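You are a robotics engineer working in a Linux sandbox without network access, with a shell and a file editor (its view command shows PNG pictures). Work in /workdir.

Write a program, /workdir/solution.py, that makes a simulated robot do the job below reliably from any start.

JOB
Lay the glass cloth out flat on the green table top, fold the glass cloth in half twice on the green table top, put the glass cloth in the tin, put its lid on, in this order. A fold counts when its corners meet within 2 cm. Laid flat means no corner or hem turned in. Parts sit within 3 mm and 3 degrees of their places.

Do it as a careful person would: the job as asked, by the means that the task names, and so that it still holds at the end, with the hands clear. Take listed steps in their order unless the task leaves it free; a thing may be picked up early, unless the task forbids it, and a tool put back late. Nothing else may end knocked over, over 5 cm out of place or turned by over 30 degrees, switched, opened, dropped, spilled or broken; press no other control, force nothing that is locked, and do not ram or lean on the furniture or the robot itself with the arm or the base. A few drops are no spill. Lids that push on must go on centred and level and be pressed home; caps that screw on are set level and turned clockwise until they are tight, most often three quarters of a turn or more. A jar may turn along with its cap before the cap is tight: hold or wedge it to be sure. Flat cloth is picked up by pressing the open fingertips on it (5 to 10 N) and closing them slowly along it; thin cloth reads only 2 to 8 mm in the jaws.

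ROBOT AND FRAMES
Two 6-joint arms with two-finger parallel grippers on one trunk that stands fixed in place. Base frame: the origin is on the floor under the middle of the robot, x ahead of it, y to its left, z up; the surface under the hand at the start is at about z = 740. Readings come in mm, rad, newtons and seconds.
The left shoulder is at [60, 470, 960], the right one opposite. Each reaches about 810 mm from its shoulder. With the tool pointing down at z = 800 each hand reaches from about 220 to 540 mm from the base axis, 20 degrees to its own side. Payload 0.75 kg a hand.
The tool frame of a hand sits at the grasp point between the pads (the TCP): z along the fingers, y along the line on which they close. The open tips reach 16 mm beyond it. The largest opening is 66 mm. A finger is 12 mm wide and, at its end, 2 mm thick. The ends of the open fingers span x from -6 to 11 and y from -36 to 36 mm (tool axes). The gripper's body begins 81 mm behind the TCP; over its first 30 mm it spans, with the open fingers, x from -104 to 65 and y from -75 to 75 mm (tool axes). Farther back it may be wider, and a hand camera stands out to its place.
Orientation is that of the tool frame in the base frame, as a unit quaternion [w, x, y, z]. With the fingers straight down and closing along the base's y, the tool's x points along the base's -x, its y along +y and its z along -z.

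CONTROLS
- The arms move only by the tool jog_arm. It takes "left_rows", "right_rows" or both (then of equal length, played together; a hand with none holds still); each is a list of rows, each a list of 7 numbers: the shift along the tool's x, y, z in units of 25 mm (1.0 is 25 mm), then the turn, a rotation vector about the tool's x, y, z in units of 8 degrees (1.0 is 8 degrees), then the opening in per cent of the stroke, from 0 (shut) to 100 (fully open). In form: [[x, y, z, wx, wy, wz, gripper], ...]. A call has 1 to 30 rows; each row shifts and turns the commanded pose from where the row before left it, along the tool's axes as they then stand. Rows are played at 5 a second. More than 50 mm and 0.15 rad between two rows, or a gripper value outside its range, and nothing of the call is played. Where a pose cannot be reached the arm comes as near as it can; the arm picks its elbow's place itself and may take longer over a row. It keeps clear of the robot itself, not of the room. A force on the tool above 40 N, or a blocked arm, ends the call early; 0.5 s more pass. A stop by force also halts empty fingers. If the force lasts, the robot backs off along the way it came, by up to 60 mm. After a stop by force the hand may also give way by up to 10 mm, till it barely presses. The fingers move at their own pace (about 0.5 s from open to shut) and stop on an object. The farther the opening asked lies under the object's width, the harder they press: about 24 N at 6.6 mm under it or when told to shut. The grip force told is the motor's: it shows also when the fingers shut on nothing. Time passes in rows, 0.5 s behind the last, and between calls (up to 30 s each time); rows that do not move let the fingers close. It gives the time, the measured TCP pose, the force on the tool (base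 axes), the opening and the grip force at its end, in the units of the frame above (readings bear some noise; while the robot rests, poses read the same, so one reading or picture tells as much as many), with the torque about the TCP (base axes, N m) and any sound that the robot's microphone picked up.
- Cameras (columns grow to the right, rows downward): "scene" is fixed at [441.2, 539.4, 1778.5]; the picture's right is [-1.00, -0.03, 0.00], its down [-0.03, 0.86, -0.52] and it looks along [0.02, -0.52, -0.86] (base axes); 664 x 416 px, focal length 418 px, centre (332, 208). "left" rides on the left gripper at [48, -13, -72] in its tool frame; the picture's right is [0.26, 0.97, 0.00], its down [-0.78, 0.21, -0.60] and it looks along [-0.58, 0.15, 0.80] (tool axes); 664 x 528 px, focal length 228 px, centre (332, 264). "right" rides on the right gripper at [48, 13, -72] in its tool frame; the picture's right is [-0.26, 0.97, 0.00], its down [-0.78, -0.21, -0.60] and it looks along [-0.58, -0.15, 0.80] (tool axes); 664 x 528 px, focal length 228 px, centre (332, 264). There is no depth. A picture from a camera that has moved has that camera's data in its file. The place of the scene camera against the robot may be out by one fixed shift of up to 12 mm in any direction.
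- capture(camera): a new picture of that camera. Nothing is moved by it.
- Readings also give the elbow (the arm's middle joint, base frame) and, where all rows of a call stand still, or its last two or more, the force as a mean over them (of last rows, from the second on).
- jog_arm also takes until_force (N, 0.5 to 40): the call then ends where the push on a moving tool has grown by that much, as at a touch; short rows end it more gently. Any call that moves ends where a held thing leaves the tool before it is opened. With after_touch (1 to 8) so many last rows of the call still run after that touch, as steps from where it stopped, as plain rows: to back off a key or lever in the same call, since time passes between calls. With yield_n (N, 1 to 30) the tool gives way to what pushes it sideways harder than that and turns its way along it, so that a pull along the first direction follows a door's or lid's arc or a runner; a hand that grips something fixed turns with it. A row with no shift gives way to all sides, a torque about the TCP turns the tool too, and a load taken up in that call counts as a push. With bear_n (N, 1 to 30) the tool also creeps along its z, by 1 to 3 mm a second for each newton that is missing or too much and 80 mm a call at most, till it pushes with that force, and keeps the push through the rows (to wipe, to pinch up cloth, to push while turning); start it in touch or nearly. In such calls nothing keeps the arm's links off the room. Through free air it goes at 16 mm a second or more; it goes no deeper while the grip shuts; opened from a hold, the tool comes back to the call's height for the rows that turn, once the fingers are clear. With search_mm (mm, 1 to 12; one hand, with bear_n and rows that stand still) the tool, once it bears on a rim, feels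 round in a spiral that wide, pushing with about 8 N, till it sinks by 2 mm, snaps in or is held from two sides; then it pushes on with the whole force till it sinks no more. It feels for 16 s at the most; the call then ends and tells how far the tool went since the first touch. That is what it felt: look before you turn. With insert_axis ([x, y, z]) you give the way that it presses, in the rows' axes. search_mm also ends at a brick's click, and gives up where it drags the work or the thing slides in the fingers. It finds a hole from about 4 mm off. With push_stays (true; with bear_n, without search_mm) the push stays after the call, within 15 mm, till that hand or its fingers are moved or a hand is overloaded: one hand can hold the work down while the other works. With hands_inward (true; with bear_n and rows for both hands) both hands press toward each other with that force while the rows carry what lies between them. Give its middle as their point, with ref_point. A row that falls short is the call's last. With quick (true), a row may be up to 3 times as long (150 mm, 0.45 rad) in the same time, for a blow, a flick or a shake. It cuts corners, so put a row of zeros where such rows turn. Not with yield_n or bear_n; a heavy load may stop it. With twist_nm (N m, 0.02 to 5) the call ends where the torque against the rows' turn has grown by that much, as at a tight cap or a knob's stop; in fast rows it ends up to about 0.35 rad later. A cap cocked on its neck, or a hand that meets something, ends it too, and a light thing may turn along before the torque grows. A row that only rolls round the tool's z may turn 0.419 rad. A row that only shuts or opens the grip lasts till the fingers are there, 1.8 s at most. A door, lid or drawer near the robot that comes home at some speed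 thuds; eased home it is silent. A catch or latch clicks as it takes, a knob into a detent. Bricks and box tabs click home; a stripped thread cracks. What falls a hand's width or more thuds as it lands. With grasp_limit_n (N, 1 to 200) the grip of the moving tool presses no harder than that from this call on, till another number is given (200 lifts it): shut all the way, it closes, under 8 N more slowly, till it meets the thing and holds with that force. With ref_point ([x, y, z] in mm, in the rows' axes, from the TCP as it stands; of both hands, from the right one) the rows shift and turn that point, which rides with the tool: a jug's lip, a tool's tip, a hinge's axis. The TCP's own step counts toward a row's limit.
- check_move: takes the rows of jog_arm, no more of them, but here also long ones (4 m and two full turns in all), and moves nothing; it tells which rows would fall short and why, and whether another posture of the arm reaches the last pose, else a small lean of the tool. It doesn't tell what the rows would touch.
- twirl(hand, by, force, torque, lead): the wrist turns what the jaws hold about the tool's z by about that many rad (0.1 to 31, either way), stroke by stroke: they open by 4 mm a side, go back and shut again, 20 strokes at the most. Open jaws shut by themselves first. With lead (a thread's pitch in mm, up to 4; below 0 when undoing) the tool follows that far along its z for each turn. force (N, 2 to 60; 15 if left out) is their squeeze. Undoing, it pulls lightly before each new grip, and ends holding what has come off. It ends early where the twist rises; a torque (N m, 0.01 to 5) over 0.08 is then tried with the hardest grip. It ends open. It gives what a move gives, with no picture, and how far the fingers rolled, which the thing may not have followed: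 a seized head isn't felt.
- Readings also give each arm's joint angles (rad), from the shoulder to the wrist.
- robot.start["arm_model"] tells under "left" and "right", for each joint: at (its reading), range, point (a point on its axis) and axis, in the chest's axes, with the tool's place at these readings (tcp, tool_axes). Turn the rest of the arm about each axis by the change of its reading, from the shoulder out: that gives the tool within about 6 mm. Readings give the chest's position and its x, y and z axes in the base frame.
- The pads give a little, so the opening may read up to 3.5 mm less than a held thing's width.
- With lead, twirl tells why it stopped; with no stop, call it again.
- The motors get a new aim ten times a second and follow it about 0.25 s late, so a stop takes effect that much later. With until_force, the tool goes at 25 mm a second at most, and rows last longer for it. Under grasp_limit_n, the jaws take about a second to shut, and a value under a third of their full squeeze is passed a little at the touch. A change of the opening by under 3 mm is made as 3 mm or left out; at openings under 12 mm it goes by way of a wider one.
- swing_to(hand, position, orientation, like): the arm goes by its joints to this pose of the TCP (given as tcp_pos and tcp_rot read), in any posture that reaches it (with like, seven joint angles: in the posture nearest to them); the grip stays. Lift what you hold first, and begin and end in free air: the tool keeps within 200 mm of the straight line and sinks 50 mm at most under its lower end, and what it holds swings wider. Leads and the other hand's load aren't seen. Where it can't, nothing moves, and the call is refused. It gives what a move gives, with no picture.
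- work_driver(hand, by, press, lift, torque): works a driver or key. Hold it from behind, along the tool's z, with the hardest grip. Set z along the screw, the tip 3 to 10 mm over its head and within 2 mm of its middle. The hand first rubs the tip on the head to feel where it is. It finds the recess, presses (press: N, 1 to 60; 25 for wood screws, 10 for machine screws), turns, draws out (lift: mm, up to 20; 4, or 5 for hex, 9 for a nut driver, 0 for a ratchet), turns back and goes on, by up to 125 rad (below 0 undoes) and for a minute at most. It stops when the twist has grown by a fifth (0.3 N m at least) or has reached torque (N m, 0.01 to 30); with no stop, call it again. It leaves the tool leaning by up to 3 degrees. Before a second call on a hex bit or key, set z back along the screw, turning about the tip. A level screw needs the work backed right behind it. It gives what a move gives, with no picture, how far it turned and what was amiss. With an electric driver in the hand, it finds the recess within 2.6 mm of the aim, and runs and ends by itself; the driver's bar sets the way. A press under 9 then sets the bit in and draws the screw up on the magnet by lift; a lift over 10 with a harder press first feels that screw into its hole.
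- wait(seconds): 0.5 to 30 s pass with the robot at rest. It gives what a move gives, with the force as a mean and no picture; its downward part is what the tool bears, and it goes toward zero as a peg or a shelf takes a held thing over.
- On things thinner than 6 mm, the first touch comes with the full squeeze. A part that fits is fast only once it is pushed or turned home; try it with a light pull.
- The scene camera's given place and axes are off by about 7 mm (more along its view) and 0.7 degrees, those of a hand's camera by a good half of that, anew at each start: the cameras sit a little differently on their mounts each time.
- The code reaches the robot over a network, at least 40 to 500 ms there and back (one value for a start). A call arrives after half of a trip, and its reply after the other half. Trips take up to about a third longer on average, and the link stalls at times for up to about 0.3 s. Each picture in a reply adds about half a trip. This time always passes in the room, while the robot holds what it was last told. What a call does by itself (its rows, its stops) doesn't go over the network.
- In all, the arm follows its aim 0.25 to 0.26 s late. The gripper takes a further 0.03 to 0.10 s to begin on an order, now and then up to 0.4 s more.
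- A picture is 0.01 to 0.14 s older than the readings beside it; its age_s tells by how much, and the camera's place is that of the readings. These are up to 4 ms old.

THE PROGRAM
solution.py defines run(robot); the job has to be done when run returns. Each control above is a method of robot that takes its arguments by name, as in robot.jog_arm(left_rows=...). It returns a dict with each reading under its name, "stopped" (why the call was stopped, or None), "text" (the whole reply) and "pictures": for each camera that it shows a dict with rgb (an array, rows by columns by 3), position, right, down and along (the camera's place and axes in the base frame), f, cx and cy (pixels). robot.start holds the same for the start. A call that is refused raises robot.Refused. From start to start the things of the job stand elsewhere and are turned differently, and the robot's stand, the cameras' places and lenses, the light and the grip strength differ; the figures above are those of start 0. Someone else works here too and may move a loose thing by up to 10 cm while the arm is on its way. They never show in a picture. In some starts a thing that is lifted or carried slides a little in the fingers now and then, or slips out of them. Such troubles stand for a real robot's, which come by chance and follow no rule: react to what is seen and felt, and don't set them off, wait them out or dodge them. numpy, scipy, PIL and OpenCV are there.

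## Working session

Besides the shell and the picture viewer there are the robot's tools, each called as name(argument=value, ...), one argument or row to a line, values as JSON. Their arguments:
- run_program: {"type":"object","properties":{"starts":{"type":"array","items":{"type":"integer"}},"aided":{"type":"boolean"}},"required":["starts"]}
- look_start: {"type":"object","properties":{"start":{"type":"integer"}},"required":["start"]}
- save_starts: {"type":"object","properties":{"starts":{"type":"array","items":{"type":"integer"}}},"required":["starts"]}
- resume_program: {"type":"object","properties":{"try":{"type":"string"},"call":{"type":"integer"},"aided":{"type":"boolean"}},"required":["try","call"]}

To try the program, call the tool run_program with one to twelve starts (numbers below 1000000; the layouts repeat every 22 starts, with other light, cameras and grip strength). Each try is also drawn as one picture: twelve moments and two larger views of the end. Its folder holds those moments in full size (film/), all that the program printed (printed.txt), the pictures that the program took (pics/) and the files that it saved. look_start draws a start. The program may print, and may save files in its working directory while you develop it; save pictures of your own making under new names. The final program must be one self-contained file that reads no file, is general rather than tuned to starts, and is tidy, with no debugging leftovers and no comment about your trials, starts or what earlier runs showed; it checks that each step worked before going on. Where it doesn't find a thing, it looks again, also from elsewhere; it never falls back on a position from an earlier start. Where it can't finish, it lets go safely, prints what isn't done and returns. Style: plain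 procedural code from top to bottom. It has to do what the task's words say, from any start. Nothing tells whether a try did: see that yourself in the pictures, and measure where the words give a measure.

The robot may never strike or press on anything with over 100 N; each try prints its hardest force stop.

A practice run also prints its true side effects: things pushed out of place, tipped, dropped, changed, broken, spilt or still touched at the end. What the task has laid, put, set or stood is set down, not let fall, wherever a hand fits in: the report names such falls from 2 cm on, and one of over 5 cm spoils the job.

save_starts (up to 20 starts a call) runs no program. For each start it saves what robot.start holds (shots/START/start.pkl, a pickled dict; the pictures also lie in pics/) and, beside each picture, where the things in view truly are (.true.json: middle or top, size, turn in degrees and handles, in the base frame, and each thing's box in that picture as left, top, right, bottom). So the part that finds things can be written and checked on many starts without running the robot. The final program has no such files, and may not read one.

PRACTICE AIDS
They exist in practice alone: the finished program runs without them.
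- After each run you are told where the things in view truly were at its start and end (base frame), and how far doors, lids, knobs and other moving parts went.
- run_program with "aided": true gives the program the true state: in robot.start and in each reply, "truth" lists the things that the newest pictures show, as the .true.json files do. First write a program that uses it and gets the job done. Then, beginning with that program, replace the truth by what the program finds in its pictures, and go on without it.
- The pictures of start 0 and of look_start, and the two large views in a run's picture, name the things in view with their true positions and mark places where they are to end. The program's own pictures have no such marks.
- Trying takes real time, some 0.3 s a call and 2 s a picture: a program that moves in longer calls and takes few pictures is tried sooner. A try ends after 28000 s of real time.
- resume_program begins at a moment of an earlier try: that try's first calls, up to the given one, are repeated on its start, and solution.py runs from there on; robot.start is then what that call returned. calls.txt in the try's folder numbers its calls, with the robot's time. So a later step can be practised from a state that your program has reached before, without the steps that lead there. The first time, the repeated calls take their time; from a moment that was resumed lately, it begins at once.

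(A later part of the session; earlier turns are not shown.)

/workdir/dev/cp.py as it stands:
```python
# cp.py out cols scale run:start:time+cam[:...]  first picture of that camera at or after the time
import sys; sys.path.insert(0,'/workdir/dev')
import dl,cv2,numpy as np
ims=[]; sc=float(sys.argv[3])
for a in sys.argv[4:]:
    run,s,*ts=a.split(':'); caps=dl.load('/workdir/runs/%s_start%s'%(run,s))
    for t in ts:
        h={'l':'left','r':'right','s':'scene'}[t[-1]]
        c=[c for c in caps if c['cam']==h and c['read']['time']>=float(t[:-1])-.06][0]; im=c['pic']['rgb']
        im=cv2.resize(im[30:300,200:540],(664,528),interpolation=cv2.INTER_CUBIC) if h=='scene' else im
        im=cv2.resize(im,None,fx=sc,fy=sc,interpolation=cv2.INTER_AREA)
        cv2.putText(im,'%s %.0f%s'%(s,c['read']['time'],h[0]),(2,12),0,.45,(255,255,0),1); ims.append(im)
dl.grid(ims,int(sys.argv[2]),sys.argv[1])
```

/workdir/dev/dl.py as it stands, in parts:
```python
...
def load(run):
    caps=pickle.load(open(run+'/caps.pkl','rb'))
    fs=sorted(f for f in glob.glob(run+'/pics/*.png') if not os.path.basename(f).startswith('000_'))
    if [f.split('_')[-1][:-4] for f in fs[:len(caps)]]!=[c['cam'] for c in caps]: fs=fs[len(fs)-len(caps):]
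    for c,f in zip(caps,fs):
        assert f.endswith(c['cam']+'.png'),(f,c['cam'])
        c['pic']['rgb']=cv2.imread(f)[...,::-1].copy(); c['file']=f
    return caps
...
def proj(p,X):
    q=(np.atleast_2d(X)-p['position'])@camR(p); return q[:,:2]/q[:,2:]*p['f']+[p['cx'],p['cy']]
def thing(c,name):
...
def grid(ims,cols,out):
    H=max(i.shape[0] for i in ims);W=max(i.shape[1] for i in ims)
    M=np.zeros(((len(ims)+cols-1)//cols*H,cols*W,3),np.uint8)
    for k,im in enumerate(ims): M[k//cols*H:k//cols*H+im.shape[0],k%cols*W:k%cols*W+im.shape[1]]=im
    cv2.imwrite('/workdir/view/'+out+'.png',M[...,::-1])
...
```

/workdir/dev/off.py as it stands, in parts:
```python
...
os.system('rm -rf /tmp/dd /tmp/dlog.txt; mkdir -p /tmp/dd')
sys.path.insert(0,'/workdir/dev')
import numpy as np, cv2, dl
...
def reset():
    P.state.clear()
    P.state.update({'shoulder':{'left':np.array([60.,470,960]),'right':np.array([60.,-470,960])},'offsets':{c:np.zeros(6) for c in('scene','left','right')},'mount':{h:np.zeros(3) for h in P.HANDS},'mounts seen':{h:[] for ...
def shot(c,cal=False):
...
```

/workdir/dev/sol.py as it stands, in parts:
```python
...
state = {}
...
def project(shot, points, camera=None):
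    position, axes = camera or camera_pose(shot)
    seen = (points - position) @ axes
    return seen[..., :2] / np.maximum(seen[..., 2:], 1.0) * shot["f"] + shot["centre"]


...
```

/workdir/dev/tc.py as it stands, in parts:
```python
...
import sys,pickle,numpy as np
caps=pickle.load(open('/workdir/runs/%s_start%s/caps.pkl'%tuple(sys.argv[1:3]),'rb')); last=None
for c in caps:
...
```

```bash
cd /workdir && python3 dev/cp.py f2a 4 0.72 039:0:221.4l:221.4r:226.7l:226.7r 039:3:279.9l:279.9r:286l:286r 039:7:228.3l:228.3r:235.7l:235.7r; python3 dev/cp.py f2b 4 0.72 039:4:298.8l:298.8r:306l:306r 039:13:265.3l:265.3r:269l:269r 039:18:315.6l:315.6r:319l:319r
```

```text
(no output)
```

View /workdir/view/f2a.png

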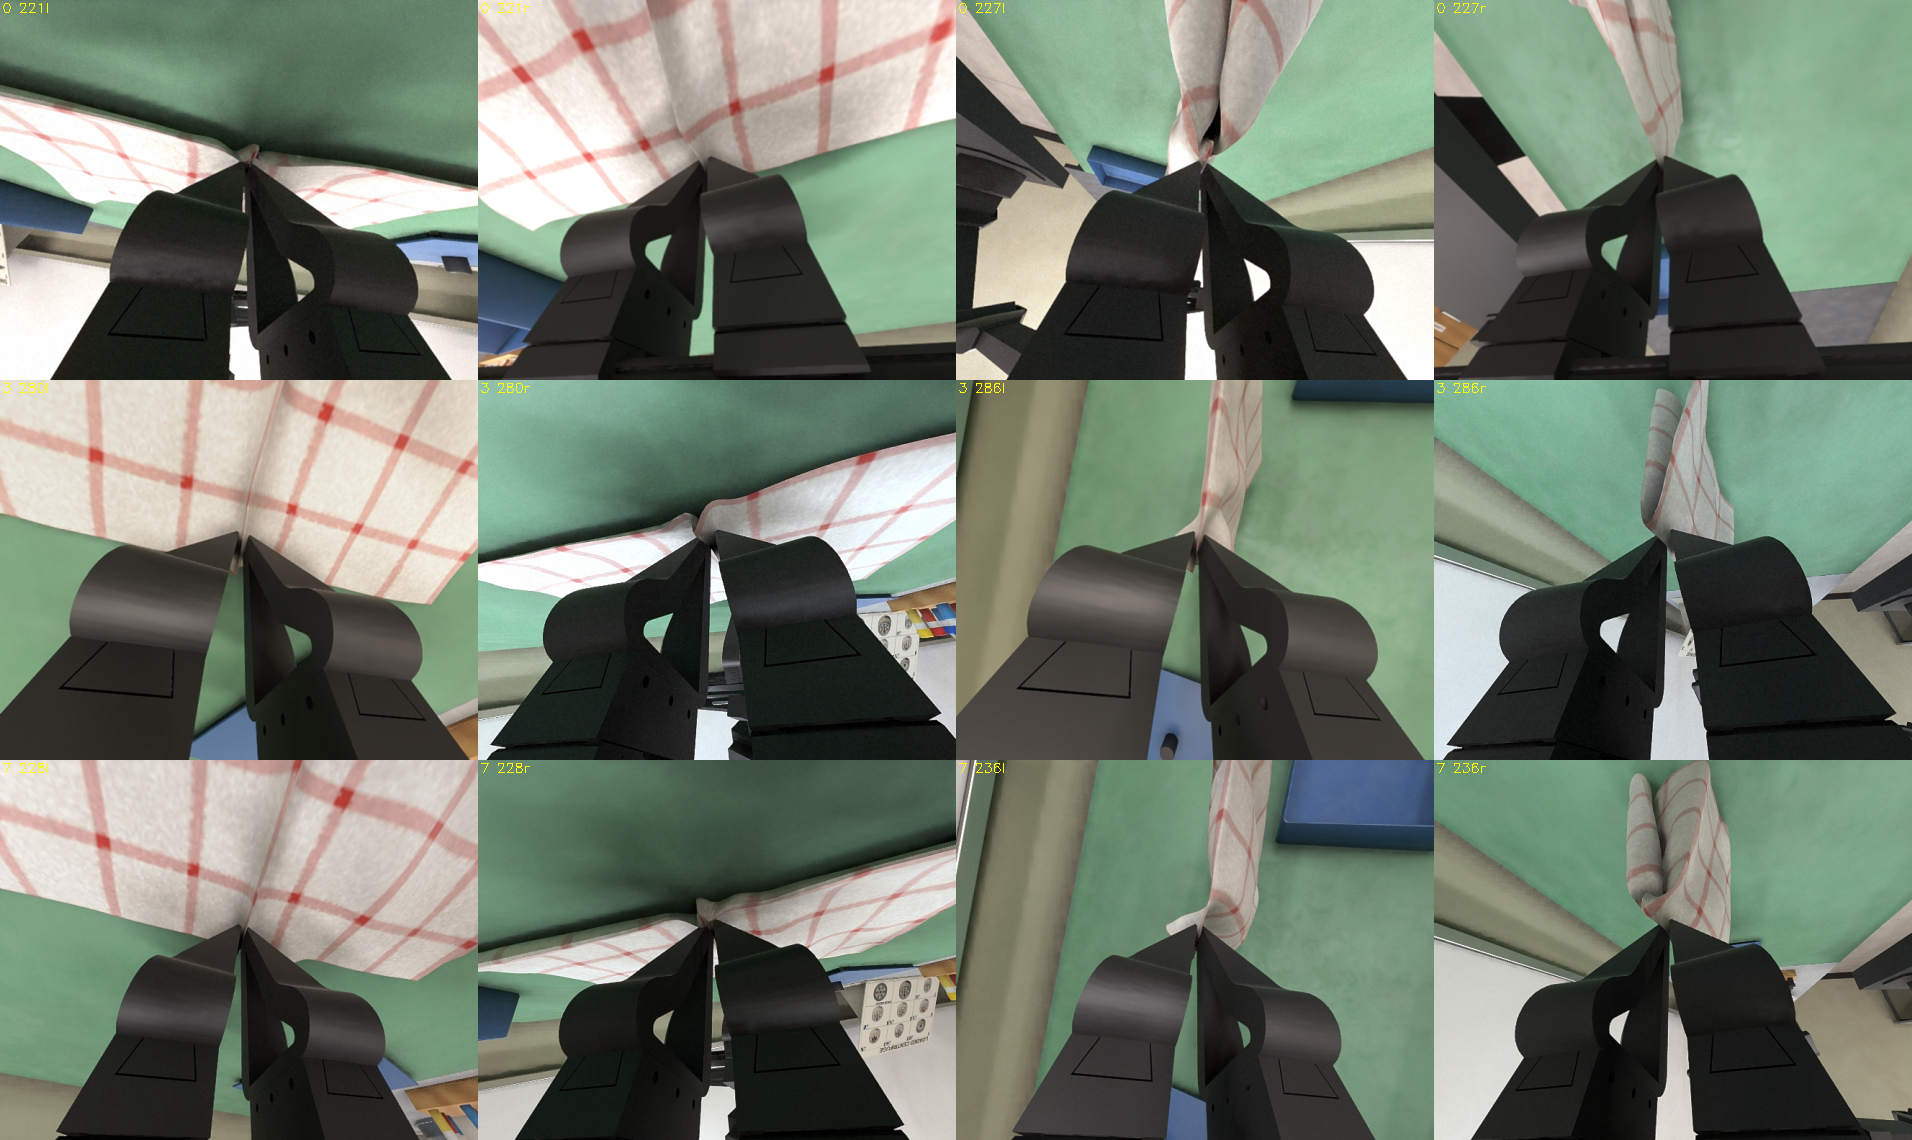

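```bash
cd /workdir && for s in 3 18 4; do echo "== $s"; grep -E "TRUE (taken|HANG|LAID|NOW)" runs/039_start$s/log.txt | tail -10 | cut -c1-170; done; echo; grep -E "TRUE (taken|HANG|LAID|NOW)" runs/033_start9/log.txt | cut -c1-170; python3 - <<'E'
import pickle
c=pickle.load(open('/workdir/runs/039_start3/caps.pkl','rb'))
for t in c[-1]['truth']:
    if 'cloth' in t['name']: print(t)
E
ls runs/039_start3 | grep -v png | head -30; cat runs/039_start3/printed.txt | head
```

```text
== 3
217.2 TRUE NOW open 1.00 top 746.0 ((261 168 741) (270 -185 744) (622 -180 741) (615 172 742))
242.1 TRUE taken open 0.91 top 759.0 ((272 166 741) (280 -184 744) (602 -180 741) (593 173 742))
247.7 TRUE HANG open 0.12 top 961.0 ((654 272 772) (637 -77 791) (662 -77 797) (661 271 776))
253.4 TRUE LAID open 0.50 top 761.0 ((400 266 743) (539 -61 741) (543 -60 742) (402 265 745))
259.3 TRUE NOW open 0.51 top 753.0 ((397 267 743) (550 -47 741) (553 -45 742) (399 266 745))
279.9 TRUE taken open 0.47 top 763.0 ((396 256 743) (543 -32 741) (546 -30 742) (398 255 745))
286.0 TRUE HANG open 0.06 top 955.0 ((572 26 776) (596 25 778) (605 31 782) (544 27 785))
290.7 TRUE LAID open 0.25 top 767.0 ((483 30 741) (488 34 741) (487 38 742) (466 32 741))
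300.0 TRUE NOW open 0.26 top 759.0 ((484 30 741) (489 34 741) (488 37 742) (467 32 741))
321.4 TRUE NOW open 0.26 top 757.0 ((320 -29 741) (316 -23 741) (313 -24 742) (317 -46 741))
== 18
246.6 TRUE NOW open 0.97 top 753.0 ((247 103 743) (260 -249 743) (614 -227 741) (585 123 741))
268.8 TRUE taken open 0.86 top 759.0 ((274 107 743) (272 -244 743) (593 -227 741) (551 124 741))
274.4 TRUE HANG open 0.08 top 965.0 ((639 76 789) (644 -267 785) (644 -261 789) (650 85 806))
280.0 TRUE LAID open 0.46 top 763.0 ((511 89 741) (411 -254 741) (415 -253 743) (516 88 744))
287.0 TRUE NOW open 0.49 top 761.0 ((512 89 741) (411 -252 741) (414 -251 743) (517 87 745))
315.6 TRUE taken open 0.46 top 765.0 ((512 68 741) (412 -239 741) (414 -237 743) (516 66 745))
321.5 TRUE HANG open 0.08 top 958.0 ((598 -127 782) (559 -130 783) (557 -134 783) (601 -136 789))
326.0 TRUE LAID open 0.25 top 767.0 ((490 -132 741) (482 -132 741) (465 -140 741) (491 -136 745))
335.3 TRUE NOW open 0.26 top 768.0 ((504 -121 741) (496 -122 741) (479 -131 741) (505 -126 745))
359.0 TRUE NOW open 0.25 top 768.0 ((476 -121 741) (476 -129 741) (484 -146 741) (481 -121 745))
== 4
211.6 TRUE NOW open 1.00 top 750.0 ((270 191 742) (275 -159 743) (627 -157 744) (620 196 741))
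240.5 TRUE taken open 0.91 top 761.0 ((283 190 742) (287 -161 742) (607 -158 744) (598 196 741))
247.8 TRUE HANG open 0.08 top 962.0 ((575 261 782) (565 -89 789) (588 -91 789) (576 261 786))
255.1 TRUE LAID open 0.50 top 768.0 ((397 263 741) (536 -66 741) (542 -62 748) (401 262 741))
263.2 TRUE NOW open 0.51 top 755.0 ((395 263 741) (546 -51 741) (552 -47 748) (399 263 741))
298.8 TRUE taken open 0.46 top 764.0 ((389 251 741) (540 -34 741) (546 -29 748) (393 251 741))
306.7 TRUE HANG open 0.06 top 962.0 ((487 24 784) (522 25 784) (535 35 788) (486 36 797))
313.3 TRUE LAID open 0.23 top 772.0 ((480 28 741) (484 28 742) (487 37 747) (424 36 744))
324.8 TRUE NOW open 0.24 top 771.0 ((491 26 741) (495 26 742) (498 35 747) (434 35 744))
353.4 TRUE NOW open 0.25 top 770.0 ((335 -27 741) (336 -24 742) (327 -20 748) (323 -82 743))

253.0 TRUE taken open 0.91 top 764.0 ((260 92 745) (265 -255 751) (584 -257 746) (575 97 750))
259.4 TRUE HANG open 0.07 top 951.0 ((558 88 776) (554 -257 774) (571 -261 770) (577 89 784))
266.2 TRUE LAID open 0.50 top 761.0 ((535 64 747) (405 -265 741) (408 -267 748) (536 62 755))
299.8 TRUE taken open 0.46 top 761.0 ((537 45 746) (432 -258 741) (436 -259 748) (538 43 754))
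306.7 TRUE HANG open 0.07 top 942.0 ((517 -110 751) (509 -109 750) (499 -121 756) (529 -117 759))
312.4 TRUE LAID open 0.25 top 760.0 ((498 -109 743) (490 -107 742) (485 -119 741) (497 -116 752))
{'name': 'glass cloth', 'centre': [400.0, -114.0, 744.0], 'corners': [[313.0, -24.0, 742.0], [313.0, -200.0, 755.0], [489.0, -200.0, 757.0], [489.0, -22.0, 753.0]], 'top_z': 757.0, 'own_corners': [[320.0, -29.0, 741.0], [316.0, -23.0, 741.0], [313.0, -24.0, 742.0], [317.0, -46.0, 741.0]], 'lies_open': 0.26}
calls.txt
caps.pkl
film
log.txt
pics
printed.txt
solution.py
state_r0.pkl
state_r1.pkl
state_r2.pkl
state_r3.pkl
state_r4.pkl
state_r5.pkl
state_r6.pkl
state_r7.pkl
Not done: putting it in the tin, putting the lid on (the cloth is out of reach).
```

```bash
cd /workdir && cat dev/dl.py dev/off.py | head -80; cat > dev/ears.py <<'E'
# ears.py out run start:round ... : close plan of the four true corners at the survey of that round
import sys,re; sys.path.insert(0,'/workdir/dev')
import dl,cv2,numpy as np
out,run=sys.argv[1:3]; ims=[]
for a in sys.argv[3:]:
    s,*rs=a.split(':'); d='/workdir/runs/%s_start%s'%(run,s); caps=dl.load(d)
    ts=[float(l.split()[0]) for l in open(d+'/log.txt') if ' ROUND ' in l]
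    for r in rs:
        t=ts[int(r)]
        cs={h:[c for c in caps if c['cam']==h and c['read']['time']<=t+.06][-1] for h in('left','right')}
        tr=[x for c in caps if c['read']['time']<=t+.06 for x in (c['truth'] or []) if x['name']=='glass cloth'][-1]
        for i,p in enumerate(tr['own_corners']):
            c=cs['left' if p[1]>tr['centre'][1] else 'right']; pic=c['pic']
            R=np.array([pic[k] for k in('right','down','along')]); q=R@(np.array(p)-pic['position']); u=q[:2]/q[2]*pic['f']+[pic['cx'],pic['cy']]
            im=cv2.getRectSubPix(pic['rgb'],(72,72),tuple(map(float,u))); im=cv2.resize(im,(158,158),interpolation=cv2.INTER_CUBIC)
            cv2.putText(im,'%s:%s c%d z%d'%(s,r,i,p[2]-740),(2,12),0,.42,(0,0,255),1); ims.append(im)
dl.grid(ims,12,out)
E
python3 dev/ears.py ears 039 1:3:4:8 9:4:5:8 5:2:4:6 10:2:4:6 2:4:6:8 0:2:3 13:2
```

```text
import pickle,glob,cv2,numpy as np,json,os
from scipy.spatial.transform import Rotation as Rot
def load(run):
    caps=pickle.load(open(run+'/caps.pkl','rb'))
    fs=sorted(f for f in glob.glob(run+'/pics/*.png') if not os.path.basename(f).startswith('000_'))
    if [f.split('_')[-1][:-4] for f in fs[:len(caps)]]!=[c['cam'] for c in caps]: fs=fs[len(fs)-len(caps):]
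    for c,f in zip(caps,fs):
        assert f.endswith(c['cam']+'.png'),(f,c['cam'])
        c['pic']['rgb']=cv2.imread(f)[...,::-1].copy(); c['file']=f
    return caps
def camR(p): return np.array([p['right'],p['down'],p['along']]).T
def proj(p,X):
    q=(np.atleast_2d(X)-p['position'])@camR(p); return q[:,:2]/q[:,2:]*p['f']+[p['cx'],p['cy']]
def thing(c,name):
    for t in c['truth']:
        if t['name']==name and 'centre' in t: return t
def grid(ims,cols,out):
    H=max(i.shape[0] for i in ims);W=max(i.shape[1] for i in ims)
    M=np.zeros(((len(ims)+cols-1)//cols*H,cols*W,3),np.uint8)
    for k,im in enumerate(ims): M[k//cols*H:k//cols*H+im.shape[0],k%cols*W:k%cols*W+im.shape[1]]=im
    cv2.imwrite('/workdir/view/'+out+'.png',M[...,::-1])
def rough_cloth(rgb):
    f=cv2.GaussianBlur(rgb.astype(np.float32),(0,0),0.8)+4
    L=np.log(f); g=L[...,1]-(L[...,0]+L[...,2])/2; b=L[...,2]-L[...,0]
    gm=np.median(g[g>0.18]); v=np.median(f[...,1][g>0.18])
    return ((g<gm*.5)&(b<0.3)&(f.max(2)>0.5*v)).astype(np.uint8)
# offline helpers
import os,sys,glob,pickle
os.environ['DLOG']='/tmp/dlog.txt'; os.environ['DPRE']='/tmp/dd/d'
os.system('rm -rf /tmp/dd /tmp/dlog.txt; mkdir -p /tmp/dd')
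sys.path.insert(0,'/workdir/dev')
import numpy as np, cv2, dl
import sol as P
np.set_printoptions(suppress=True,linewidth=200,precision=1)
def reset():
    P.state.clear()
    P.state.update({'shoulder':{'left':np.array([60.,470,960]),'right':np.array([60.,-470,960])},'offsets':{c:np.zeros(6) for c in('scene','left','right')},'mount':{h:np.zeros(3) for h in P.HANDS},'mounts seen':{h:[] for h in P.HANDS},'table colour':{},'sightings':[],'adrift':set()})
def shot(c,cal=False):
    P.state['readings']=c['read']
    s=P.prepare(c['cam'],c['pic'])
    if cal:
        P.state['offsets']=c['cal']['offsets']; P.state['mount']=dict(c['cal']['mount'])
        for k in('tin','top'):
            if c['cal'].get(k) is not None: P.state[k]=c['cal'][k]
    for t in c['truth'] or []:
        if 'centre' in t: P._D['truth'][t['name']]=t
    return s
def sheet(out,cols=6,sc=1.,pat='/tmp/dd/d*.png'):
    ims=[cv2.imread(f) for f in sorted(glob.glob(pat))]
    dl.grid([cv2.resize(i,None,fx=sc,fy=sc,interpolation=cv2.INTER_AREA)[...,::-1] for i in ims],cols,out)
```

View /workdir/view/ears.png

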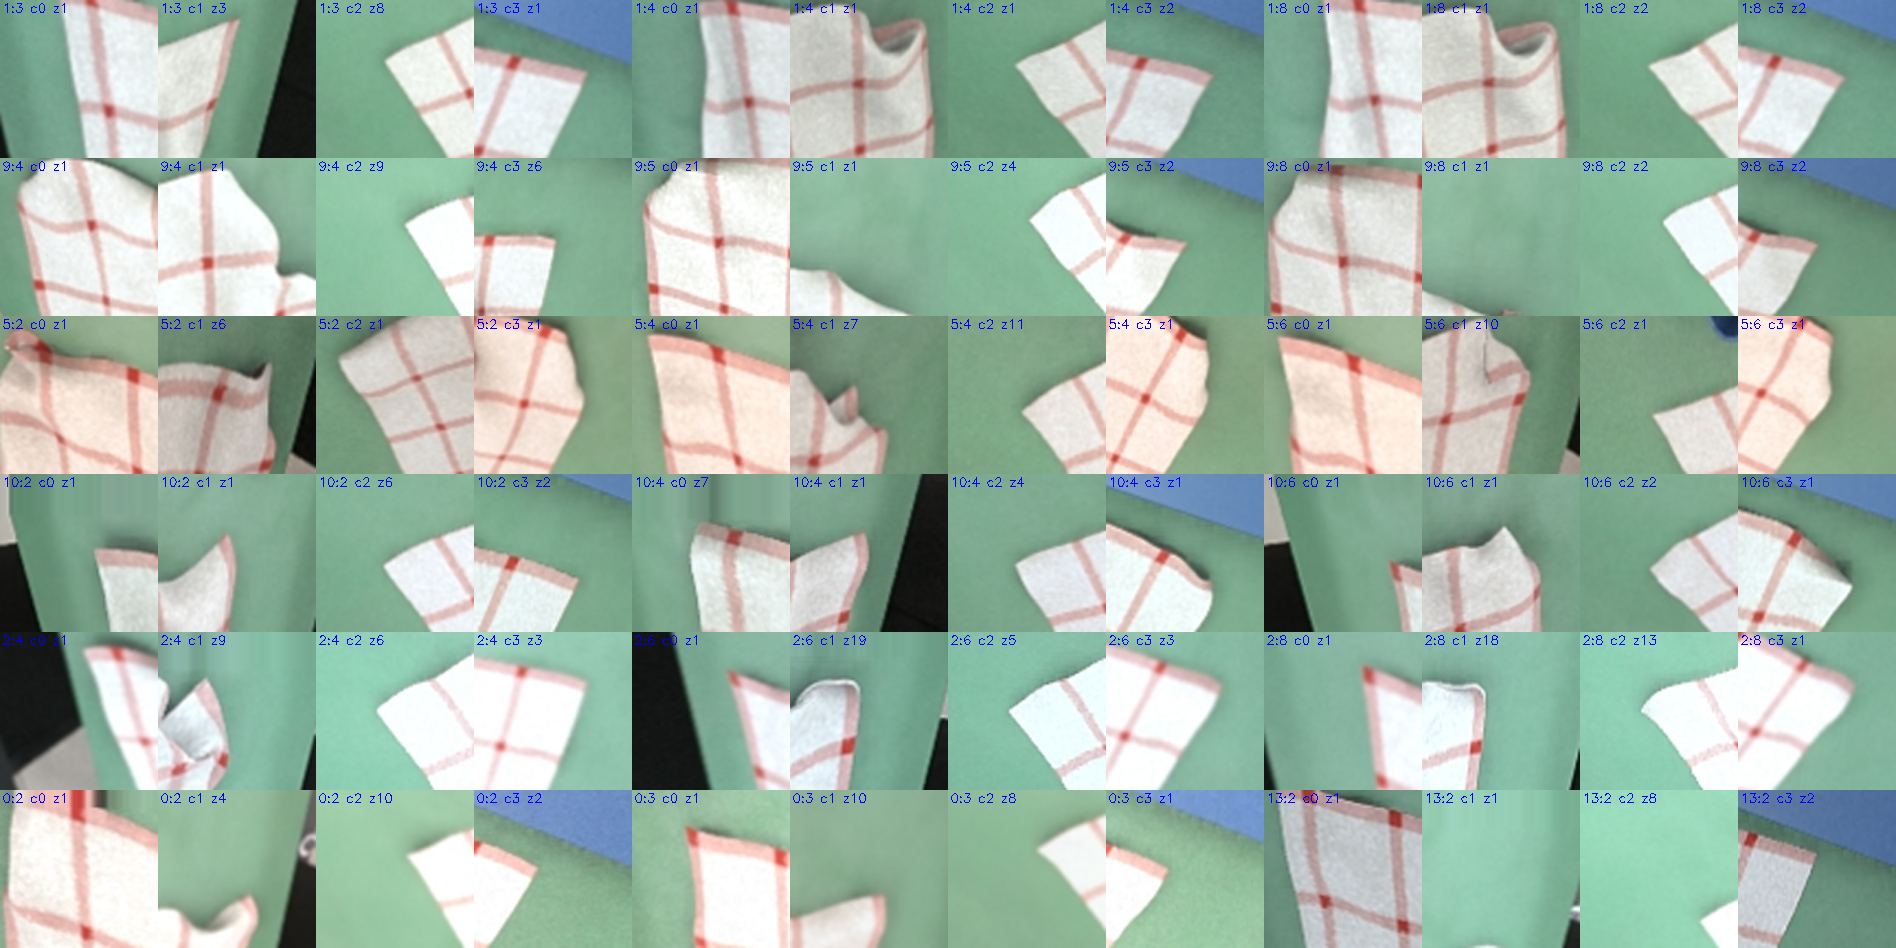

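```bash
cd /workdir && for s in 1 9 5 10; do echo "== $s"; grep -E "TRUE (hang|NOW)|^ *[0-9.]+ lay " runs/039_start$s/log.txt | sed -n 3,22p | cut -c1-150; done
```

```text
== 1
118.4 TRUE NOW open 0.37 top 781.0 ((338 125 744) (320 -165 745) (421 -53 780) (383 101 744))
146.2 lay 700 268.0
148.5 TRUE hang open 0.17 top 1134.0 ((709 143 1109) (709 -128 1104) (722 -145 815) (743 193 844))
167.6 TRUE NOW open 0.91 top 757.0 ((283 194 741) (242 -146 743) (590 -139 748) (575 212 741))
198.5 lay 246.0 610
200.4 TRUE hang open 0.15 top 1138.0 ((217 163 809) (237 -174 813) (249 -143 1106) (258 138 1092))
216.2 TRUE NOW open 0.96 top 765.0 ((297 164 741) (315 -151 741) (629 -152 741) (600 198 742))
246.8 lay 246.0 610
248.5 TRUE hang open 0.17 top 1138.0 ((208 163 808) (226 -178 823) (252 -147 1109) (253 138 1092))
264.2 TRUE NOW open 0.96 top 765.0 ((296 163 741) (326 -143 741) (635 -154 741) (603 197 742))
294.8 lay 246.0 610
296.6 TRUE hang open 0.17 top 1137.0 ((192 176 818) (221 -166 814) (253 -150 1113) (254 140 1092))
311.9 TRUE NOW open 0.96 top 758.0 ((301 169 741) (309 -159 741) (629 -153 743) (608 194 742))
341.5 lay 246.0 610
343.3 TRUE hang open 0.17 top 1139.0 ((213 174 817) (229 -164 822) (249 -143 1107) (254 143 1096))
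359.1 TRUE NOW open 0.96 top 764.0 ((311 166 742) (326 -138 741) (635 -153 742) (610 197 742))
388.9 lay 246.0 610
390.7 TRUE hang open 0.16 top 1138.0 ((213 167 810) (231 -172 822) (248 -145 1109) (253 138 1092))
406.0 TRUE NOW open 0.96 top 764.0 ((305 163 741) (320 -151 741) (636 -152 742) (608 200 742))
435.6 lay 246.0 610
== 9
113.5 lay 640 268.0
116.0 TRUE hang open 0.09 top 1149.0 ((642 -8 1124) (622 -174 1095) (640 -169 866) (588 27 850))
133.4 TRUE NOW open 0.61 top 776.0 ((293 31 743) (238 -204 741) (531 -240 749) (486 21 742))
168.3 lay 680 268.0
170.7 TRUE hang open 0.11 top 1140.0 ((678 32 1124) (681 -182 1096) (652 -201 822) (628 61 877))
188.4 TRUE NOW open 0.80 top 771.0 ((260 36 743) (282 -205 741) (605 -221 749) (483 15 741))
220.4 lay 680 268.0
222.6 TRUE hang open 0.16 top 1137.0 ((670 30 1131) (679 -192 1078) (699 -230 829) (679 76 833))
240.9 TRUE NOW open 0.88 top 764.0 ((271 33 741) (314 -203 741) (589 -261 749) (560 87 746))
268.7 lay 246.0 610
270.6 TRUE hang open 0.16 top 1130.0 ((246 45 826) (257 -224 823) (258 -224 1102) (238 70 1107))
287.7 TRUE NOW open 0.94 top 761.0 ((313 55 741) (297 -220 741) (625 -241 744) (608 103 742))
320.9 lay 246.0 610
323.0 TRUE hang open 0.14 top 1129.0 ((269 58 827) (259 -240 825) (261 -226 1102) (247 68 1103))
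340.0 TRUE NOW open 0.94 top 760.0 ((313 59 741) (291 -229 741) (625 -240 744) (607 107 743))
373.8 lay 246.0 610
375.9 TRUE hang open 0.14 top 1130.0 ((263 59 821) (257 -245 825) (257 -226 1102) (247 67 1101))
392.5 TRUE NOW open 0.95 top 760.0 ((306 53 741) (295 -231 741) (627 -243 744) (609 104 742))
422.6 lay 246.0 610
424.5 TRUE hang open 0.14 top 1134.0 ((258 68 833) (259 -226 813) (257 -221 1102) (245 68 1110))
== 5
 93.5 lay 700 268.0
 95.8 TRUE hang open 0.20 top 1144.0 ((681 172 1134) (701 -94 1105) (720 -64 815) (679 182 870))
110.2 TRUE NOW open 0.83 top 762.0 ((273 196 741) (262 -101 746) (555 -57 741) (532 166 741))
137.8 lay 246.0 610
139.7 TRUE hang open 0.15 top 1130.0 ((219 188 857) (201 -121 810) (236 -63 1061) (227 141 1096))
154.7 TRUE NOW open 0.84 top 761.0 ((342 212 741) (289 -98 744) (566 -93 741) (585 138 744))
180.8 lay 700 268.0
183.1 TRUE hang open 0.15 top 1136.0 ((708 162 1113) (716 -82 1093) (751 -132 828) (719 184 854))
197.6 TRUE NOW open 0.94 top 757.0 ((272 203 741) (282 -124 747) (603 -133 751) (565 187 741))
224.9 lay 246.0 610
226.6 TRUE hang open 0.17 top 1131.0 ((212 218 834) (215 -109 824) (249 -105 1099) (258 160 1102))
241.4 TRUE NOW open 0.92 top 756.0 ((320 225 741) (303 -92 756) (620 -137 741) (616 188 741))
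268.6 lay 700 268.0
270.8 TRUE hang open 0.18 top 1135.0 ((709 175 1113) (689 -107 1118) (754 -138 825) (738 184 852))
285.3 TRUE NOW open 0.97 top 753.0 ((271 217 741) (270 -102 750) (593 -142 741) (576 189 741))
311.5 lay 246.0 610
313.1 TRUE hang open 0.19 top 1133.0 ((210 224 834) (208 -94 823) (258 -103 1098) (254 164 1110))
328.0 TRUE NOW open 0.96 top 756.0 ((299 231 742) (293 -95 751) (614 -143 741) (613 187 741))
354.8 lay 700 268.0
357.1 TRUE hang open 0.17 top 1135.0 ((678 157 1103) (716 -98 1107) (748 -144 828) (734 183 855))
== 10
109.5 lay 700 268.0
111.8 TRUE hang open 0.15 top 1156.0 ((707 149 1118) (693 -149 1113) (713 -171 836) (719 158 833))
125.8 TRUE NOW open 0.97 top 755.0 ((264 173 741) (268 -173 741) (608 -157 746) (588 193 742))
157.2 lay 246.0 610
159.0 TRUE hang open 0.20 top 1135.0 ((235 172 837) (238 -161 821) (259 -156 1117) (266 159 1115))
171.9 TRUE NOW open 0.97 top 761.0 ((341 173 750) (292 -163 741) (642 -158 743) (629 191 741))
224.9 lay 700 268.0
227.0 TRUE hang open 0.14 top 1141.0 ((703 150 1132) (692 -152 1112) (728 -164 829) (756 179 865))
247.7 TRUE NOW open 0.94 top 758.0 ((295 192 747) (235 -146 741) (581 -156 744) (581 192 741))
276.0 lay 246.0 610
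277.8 TRUE hang open 0.21 top 1132.0 ((228 145 825) (226 -175 819) (262 -150 1114) (266 152 1105))
291.4 TRUE NOW open 0.98 top 761.0 ((307 166 744) (316 -156 741) (636 -149 741) (609 177 741))
319.1 lay 246.0 610
320.9 TRUE hang open 0.17 top 1132.0 ((197 149 812) (217 -180 844) (261 -142 1112) (254 145 1107))
333.6 TRUE NOW open 0.99 top 755.0 ((260 172 741) (315 -168 741) (643 -142 742) (608 184 741))
364.4 lay 700 268.0
366.8 TRUE hang open 0.12 top 1129.0 ((705 152 1095) (695 -159 1097) (719 -203 833) (731 132 809))
380.1 TRUE NOW open 0.99 top 755.0 ((272 194 741) (242 -158 741) (582 -198 741) (618 129 741))
405.9 lay 700 268.0
408.0 TRUE hang open 0.16 top 1129.0 ((695 157 1095) (699 -155 1102) (739 -197 817) (751 136 798))
```

```bash
cd /workdir && ls runs/039_start1/film | head -20; python3 - <<'E'
import sys; sys.path.insert(0,'dev')
import dl,cv2,numpy as np
caps=dl.load('/workdir/runs/039_start1')
a=[c for c in caps if c['cam']=='scene' and c['read']['time']>=248.4][0]['pic']['rgb']
b=[c for c in caps if c['cam']=='left' and c['read']['time']>=264.1][0]['pic']['rgb']
c=[c for c in caps if c['cam']=='right' and c['read']['time']>=264.1][0]['pic']['rgb']
a=cv2.resize(a[0:260,170:500],(664,528),interpolation=cv2.INTER_CUBIC)
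dl.grid([a,np.clip(255*(b/255.)**.6,0,255).astype('u1'),np.clip(255*(c/255.)**.6,0,255).astype('u1')],3,'edge')
E
```

```text
00_0s.png
01_53s.png
02_119s.png
03_201s.png
04_297s.png
05_360s.png
06_429s.png
07_501s.png
08_584s.png
09_600s.png
10_651s.png
11_654s.png
```

View /workdir/view/edge.png

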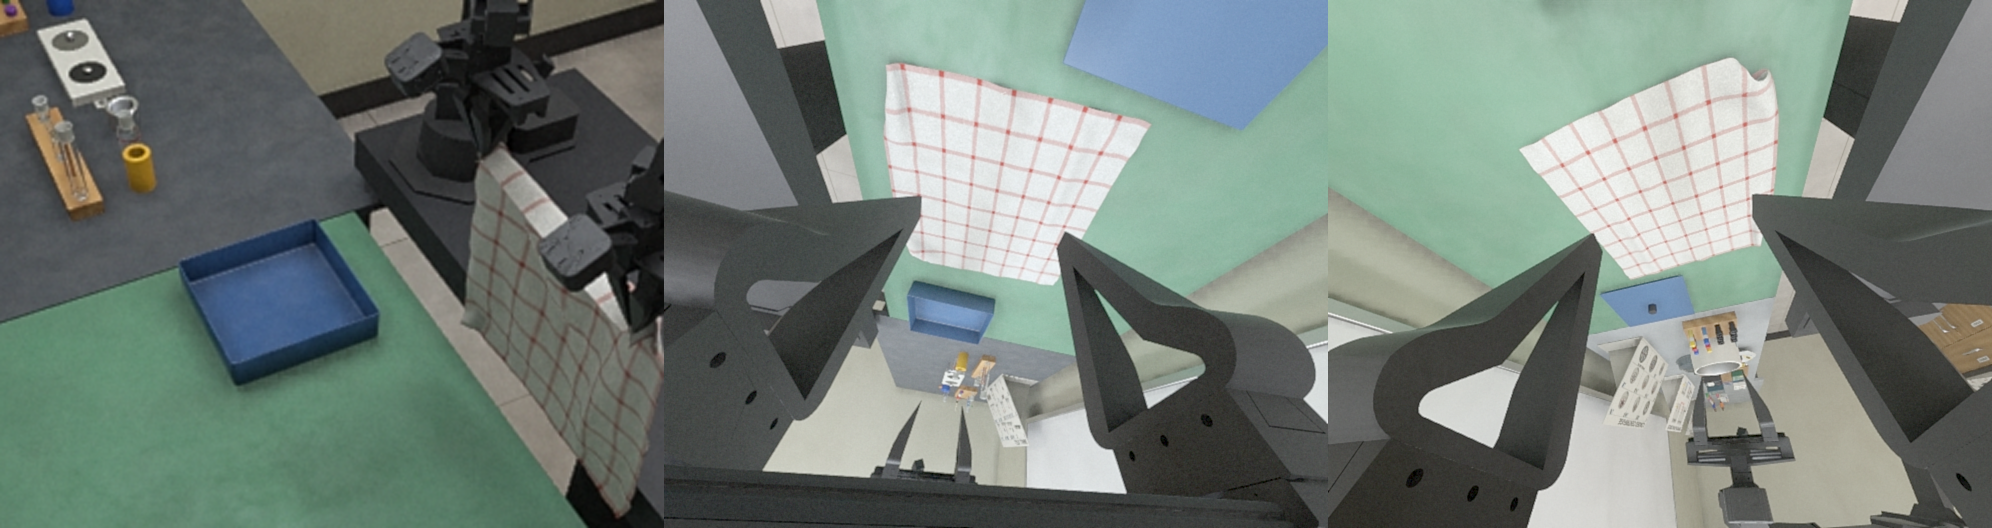

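```bash
cd /workdir && awk '$1>=262 && $1<=300' runs/039_start3/log.txt | grep -E "  \. |grips|PAIRS" | cut -c1-120; awk '$1>=240 && $1<=256' runs/039_start3/log.txt | grep -E "  \. |grips|PAIRS" | cut -c1-120; cat dev/t9.py dev/fake.py
```

```text
264.2   . l [475.2 106.5 820.2] lag [2.41 -2.78 5.2] hd 29 tl -12 ro -1 F [1.40 0.10 2.50] g 65.8 w976
264.2   . r [306.5 25.4 821.1] lag [3.7 -0.54 6.1] hd 28 tl 29 ro -0 F [0.40 0.50 1.90] g 66.1 w976
265.9   . l [464.0 100.8 759.7] lag [3.0 -4.5 4.7] hd 28 tl -12 ro -1 F [0.80 -0.70 1.20] g 43.8 w982
265.9   . r [339.1 41.5 757.4] lag [1.08 -3.0 2.38] hd 28 tl 28 ro -1 F [-2.50 -4.3 1.10] g 44.1 w982
267.9   . l [461.0 105.5 759.3] lag [3.1 -4.2 4.3] hd 28 tl -12 ro -1 F [1.30 -0.50 1.80] g 43.8 w987
267.9   . r [336.5 45.1 757.5] lag [-0.44 -2.44 2.53] hd 28 tl 28 ro -1 F [-2.10 -4.1 2.30] g 44.1 w987
269.7   . l [459.5 106.5 746.2] lag [5.5 -6.7 13.0] hd 28 tl -12 ro -1 F [3.5 -2.50 12.7] g 44.1 w999
269.7   . r [338.9 49.4 748.6] lag [4.9 7.3 16.9] hd 29 tl 30 ro 0 F [0.30 0.60 9.9] g 43.8 w999
272.0   . l [460.2 105.2 746.3] lag [5.8 -7.2 14.1] hd 28 tl -12 ro -2 F [-3.0 3.5 14.7] g 24.6 w1020
272.0   . r [339.4 49.4 748.6] lag [5.8 6.5 17.9] hd 28 tl 30 ro 0 F [-2.80 -4.2 11.6] g 22.3 w1020
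272.9   . l [460.4 105.0 746.3] lag [6.0 -7.4 14.1] hd 28 tl -12 ro -2 F [0.20 1.20 13.2] g 14.8 w1028
272.9   . r [339.3 50.2 748.5] lag [5.8 7.3 17.8] hd 29 tl 30 ro 0 F [0.20 -0.90 12.4] g 13.3 w1028
278.9   . l [460.6 104.1 746.3] lag [6.2 -8.3 14.1] hd 28 tl -12 ro -2 F [-2.40 2.70 10.8] g 4.9 w1094
278.9   . r [339.7 50.2 748.5] lag [6.1 7.2 17.8] hd 29 tl 30 ro 0 F [-0.50 -1.00 11.0] g 4.9 w1094
279.9   . l [456.8 106.8 750.6] lag [-1.53 -2.05 -1.37] hd 28 tl -13 ro -0 F [-5.9 4.4 1.70] g 4.6 w1106
279.9   . r [337.9 44.5 749.5] lag [1.36 -3.9 -2.53] hd 28 tl 28 ro -1 F [-2.40 -4.9 0.30] g 4.6 w1106
279.9 grips (4.6 4.6) 134.3
286.0   . l [577.5 13.2 940.3] lag [-7.5 -3.9 -4.7] hd 91 tl -35 ro -19 F [-8.2 5.8 -1.30] g 4.3 w1167
286.0   . r [581.5 -114.8 945.6] lag [-3.5 2.38 0.55] hd 81 tl 25 ro -9 F [-8.9 -3.8 -2.60] g 4.6 w1167
286.0 PAIRS HANG (12 24 29 34 53 61)
286.0 grips (4.3 4.6)
290.7   . l [326.0 11.7 752.9] lag [6.0 -5.4 5.9] hd 92 tl -21 ro -1 F [1.80 -1.10 1.60] g 4.3 w1211
290.7   . r [328.7 -115.8 755.0] lag [8.7 1.33 8.0] hd 81 tl 30 ro -1 F [1.70 0.00 2.50] g 4.9 w1211
290.7 PAIRS LAID (4 6 9 17 22 22)
291.6   . l [326.2 11.4 751.5] lag [6.2 -5.7 7.5] hd 92 tl -21 ro -1 F [1.30 0.20 2.90] g 4.3 w1219
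291.6   . r [328.1 -115.6 752.6] lag [8.1 1.52 8.6] hd 81 tl 30 ro -1 F [0.90 -0.20 3.2] g 4.9 w1219
293.0   . l [324.2 11.9 749.8] lag [4.2 -5.2 5.8] hd 92 tl -21 ro -0 F [1.00 -0.70 1.70] g 42.3 w1226
293.0   . r [327.1 -116.0 751.9] lag [7.1 1.08 7.9] hd 81 tl 31 ro -1 F [1.20 0.00 1.70] g 42.0 w1226
294.4   . l [317.9 51.8 824.1] lag [-2.08 -5.3 -5.9] hd 92 tl -20 ro 0 F [2.40 -4.7 -2.00] g 42.3 w1233
294.4   . r [321.5 -155.4 829.3] lag [1.51 1.75 -0.75] hd 82 tl 30 ro -0 F [2.90 2.90 -2.50] g 42.0 w1233
300.0   . l [395.3 132.6 1001.9] lag [-6.2 -2.77 -12.4] hd -90 tl 15 ro -1 F [0.50 -0.70 -1.80] g 66.1 w1238
300.0   . r [397.9 -236.0 1016.1] lag [-3.6 -0.63 1.71] hd 90 tl 15 ro 0 F [-4.7 -2.00 -1.80] g 66.1 w1238
300.0 PAIRS NOW (3 6 8 17 22 22)
240.6   . l [438.6 157.3 743.3] lag [5.8 -8.7 9.6] hd -89 tl 1 ro 1 F [2.10 -1.60 9.8] g 3.2 w864
240.6   . r [442.0 -169.9 744.0] lag [8.0 7.0 14.8] hd 91 tl 1 ro -2 F [-0.40 0.50 12.0] g 4.3 w864
242.1   . l [431.9 162.2 744.2] lag [-4.3 -0.93 -7.8] hd -89 tl -0 ro -1 F [-1.60 1.00 -0.90] g 2.90 w872
242.1   . r [436.5 -175.3 748.8] lag [-3.1 -2.83 -3.2] hd 91 tl -1 ro 1 F [-1.70 -0.40 -1.90] g 2.30 w872
242.1 grips (2.90 2.30) 337.6
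247.7   . l [638.1 267.0 939.3] lag [-5.7 -4.7 -5.7] hd -89 tl 1 ro 19 F [-9.5 3.8 -1.90] g 2.90 w908
247.7   . r [641.0 -62.4 951.0] lag [-2.73 3.5 6.0] hd 91 tl 20 ro -40 F [-1.20 0.20 1.70] g 2.30 w908
247.7 PAIRS HANG (8 26)
247.7 grips (2.90 2.30)
253.4   . l [257.2 194.2 748.3] lag [0.43 -2.34 1.30] hd -67 tl -4 ro 0 F [-1.50 4.0 0.90] g 2.90 w947
253.4   . r [385.8 -116.1 746.1] lag [2.56 0.42 -0.89] hd 112 tl -1 ro -0 F [4.0 5.2 0.30] g 2.30 w947
253.4 PAIRS LAID (3 4)
254.3   . l [257.3 194.1 745.4] lag [0.56 -2.47 1.40] hd -67 tl -4 ro 0 F [-1.30 3.3 2.20] g 2.90 w952
254.3   . r [385.9 -115.9 746.1] lag [2.70 0.61 2.05] hd 112 tl -1 ro -0 F [2.60 3.6 0.80] g 2.30 w952
255.7   . l [256.6 193.5 745.6] lag [-0.16 -3.1 1.60] hd -67 tl -4 ro -0 F [-1.80 3.2 2.00] g 41.8 w959
255.7   . r [384.8 -115.4 745.7] lag [1.60 1.16 1.68] hd 112 tl -0 ro -0 F [1.80 3.7 2.10] g 42.0 w959
import sys,os,time; sys.path.insert(0,'/workdir/dev')
import fake, sol as S, numpy as np
from fake import *
op,ol,oc=S.pinch,S.let_go,S.carry
def pin(spots,axes):
    f.held=2.5; op(spots,axes); f.report('pinch')
def lg(h,*a):
    f.report('end'); ol(h,*a)
def ca(st,sp,**k):
    c=S.plan_carry(st,**k)[1]; r=oc(st,sp,**k)
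    if c/len(st)>110 or f.bad or f.mingap<15: f.report('c %.0f'%(c/len(st)))
    return r
S.pinch,S.let_go,S.carry=pin,lg,ca; S.measure_tin=lambda *a:None; S.pairs=S.draw=S.dump_state=S.true_thing=lambda *a:None
S.note=lambda *a:print(*a) if a[0]=='lay double' else None
S.to_middle_line=lambda *a:np.zeros(2); S.table_view=lambda *a:None; S.redness=lambda *a:np.zeros(3)
def R(c,a,l,w):
    v=rect(-l/2,l/2,-w/2,w/2); v['outline']=v['outline']@S.about_z(a)[:2,:2].T+c; v['centre']=np.array(c); return v
def prep(y0):
    global f
    f=setup(y0); S.state.update(failed=[],hung=0,pulls=0,done=0); S.state['pinched at']={}; print('==',y0)
    S.find=lambda s,k,n=None,l=0:(n,)
    S.state['lid']=np.array([590.,y0+370,0]); return f
if __name__=='__main__':
  for y0 in (-135,-85,-35,65,165):
    prep(y0); a,b=S.plan_folds()
    c=S.fold(S.middle_spots(None,S.rectangle(R([427,S.state['middle']],0,350,350),0),"sheet"),a); S.park(S.HANDS)
    st=S.rectangle(R(c,a[1],165,350),a[1]-np.sign(a[1])*90)
    c=S.fold(S.middle_spots(None,st,"strip"),b); print(c); S.park(S.HANDS)
    if c is not None: print(S.lay_in_tin(S.pad_spot(S.rectangle(R(c,0,175,175),0))))
import sys; sys.path.insert(0,'/workdir/dev')
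from off import *
from scipy.spatial.transform import Rotation as Rot
class Fake:
    Refused=RuntimeError
    def __init__(s,verbose=True):
        s.pose={h:(P.parking(h)[0]-P.parking(h)[1]@P.TIP,P.parking(h)[1]) for h in P.HANDS}; s.g={h:66. for h in P.HANDS}; s.t=0; s.mingap=999; s.bad=0; s.held=2.5
    def read(s):
        r={'time':s.t,'stopped':None,'text':''}
        for h,(p,R) in s.pose.items():
            x,y,z,w=Rot.from_matrix(R).as_quat(); tip=p+R@P.TIP
            r.update({h+'_tcp_pos':list(p),h+'_tcp_rot':[w,x,y,z],h+'_grip_width':s.g[h],h+'_joint angles':[0]*7,h+'_force':[0,0,max(0,742-tip[2])*1.5]})
        return r
    def jog_arm(s,**k):
        n=max(len(v) for a,v in k.items() if a.endswith('_rows')); assert n<=30
        for i in range(n):
            for h in P.HANDS:
                if h+'_rows' in k:
                    r=np.array(k[h+'_rows'][i]); p,R=s.pose[h]
                    assert np.linalg.norm(r[:3])<=2 and np.linalg.norm(r[3:6])*8<=8.59
                    s.pose[h]=(p+R@r[:3]*25,R@Rot.from_rotvec(np.radians(r[3:6]*8)).as_matrix()); s.g[h]=max(s.held,r[6]*.66)
                    p,R=s.pose[h]
                    if not P.within_reach(h,p+R@P.TIP,R,-8) or not P.clear_of_things(p+R@P.TIP+[3,0,8],R): s.bad+=1; s.where=(h,p+R@P.TIP,P.within_reach(h,p+R@P.TIP,R,-8))
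            s.mingap=min(s.mingap,P.gap_between(*[P.arm_balls(h,p+R@P.TIP,R) for h,(p,R) in s.pose.items()]))
        s.t+=n*.2+.7
        return s.read()
    def swing_to(s,**k): return s.read()
    def report(s,tag):
        print('%-8s t %.0f gap %.0f bad %d'%(tag,s.t,s.mingap,s.bad),s.where if s.bad else '',' | '.join(show(*P.aim_of(h)) for h in P.HANDS)); s.mingap=999; s.bad=0
def show(p,R): return '(%.0f %.0f %.0f) '%tuple(p)+P.posture(R)
CONF={-35:0,65:33,-135:-88,-85:-42,165:138}
def setup(y0):
    reset(); f=Fake(); S=P.state
    S.update(robot=f,readings=f.read(),tin=np.array([410.,y0-345,0]),middle=CONF[y0],lid=np.array([450,min(y0+378,CONF[y0]+377),0.]),top=np.array([[220.,y0-490],[920,y0+490]]))
    S['aim']={h:P.read_pose(h) for h in P.HANDS}; S['opening']={h:100. for h in P.HANDS}
    P.PRESS_PICS=False; P.held_closeups=lambda *a:None; P.snap=lambda *a:None; P.edge_below=lambda h,c:c; P.true_cloth=lambda *a:None; P.spot_below=lambda h,c:c
    return f
def corner(x,y,inw,i=0): return dict(place=np.array([x,y],float),inward=inw,angles=np.array([95,92,90.]),index=i)
def rect(x0,x1,y0,y1):
    o=np.vstack([np.linspace(a,b,int(np.linalg.norm(np.subtract(a,b))),endpoint=False) for a,b in(((x0,y0),(x1,y0)),((x1,y0),(x1,y1)),((x1,y1),(x0,y1)),((x0,y1),(x0,y0)))])
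    return dict(outline=o,seen=np.ones(len(o),bool),centre=o.mean(0),area=(x1-x0)*(y1-y0))
```

```bash
cd /workdir && cat > /tmp/gap.py <<'E'
import sys; sys.path.insert(0,'/workdir/dev')
from off import *
ims=[]
for s,t in ((1,264.1),(5,154.6),(9,287.6)):
    reset(); caps=dl.load('/workdir/runs/039_start%d'%s)
    for cam in ('left','scene'):
        c=[c for c in caps if c['cam']==cam and c['read']['time']>=t-.3][0]; sh=shot(c,True)
        k=2 if cam=='left' else 4
        im=cv2.resize(np.clip(255*(c['pic']['rgb']/255.)**.6,0,255).astype('u1'),None,fx=k,fy=k,interpolation=cv2.INTER_CUBIC)
        for (x,z),col in (((P.state['top'][0,0],740),(255,0,0)),((160,850),(255,255,0)),((160,770),(0,255,255))):
            for y in range(-500,500,40):
                u=P.project(sh,np.array([[x,y,z]],float))[0]*k; cv2.circle(im,(int(u[0]),int(u[1])),2,col,-1)
        ims.append(im[0:480,0:640] if cam=='left' else im[100:580,1200:1840])
    print(s,P.state['top'][0])
dl.grid(ims[0::2]+ims[1::2],3,'gap')
E
python3 /tmp/gap.py; grep -h "^ *[0-9.]* top" runs/039_start*/log.txt
```

```text
1 [ 212.3 -525.2]
5 [ 207.7 -431.9]
9 [ 208.4 -637.8]
  9.1 top [[211.8 -639.1] [936.8 365.9]] middle -83.1
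  9.9 top [[212.3 -525.2] [938.3 463.5]] middle 0.00
 10.1 top [[205.5 -536.3] [925.4 464.1]] middle 0.00
  9.4 top [[207.9 -587.1] [933.1 412.1]] middle -36.9
 13.0 top [[209.8 -337.0] [930.6 664.1]] middle 138.2
  9.5 top [[213.7 -635.6] [934.7 360.4]] middle -88.6
 11.3 top [[210.4 -535.0] [934.5 471.3]] middle 0.00
  8.7 top [[207.9 -536.3] [925.9 460.0]] middle 0.00
 15.4 top [[208.9 -540.1] [935.1 468.8]] middle 0.00
  9.2 top [[207.7 -431.9] [932.1 566.3]] middle 35.2
 12.7 top [[210.9 -435.8] [931.4 561.6]] middle 32.6
 12.0 top [[208.4 -637.8] [931.5 365.8]] middle -83.2
```

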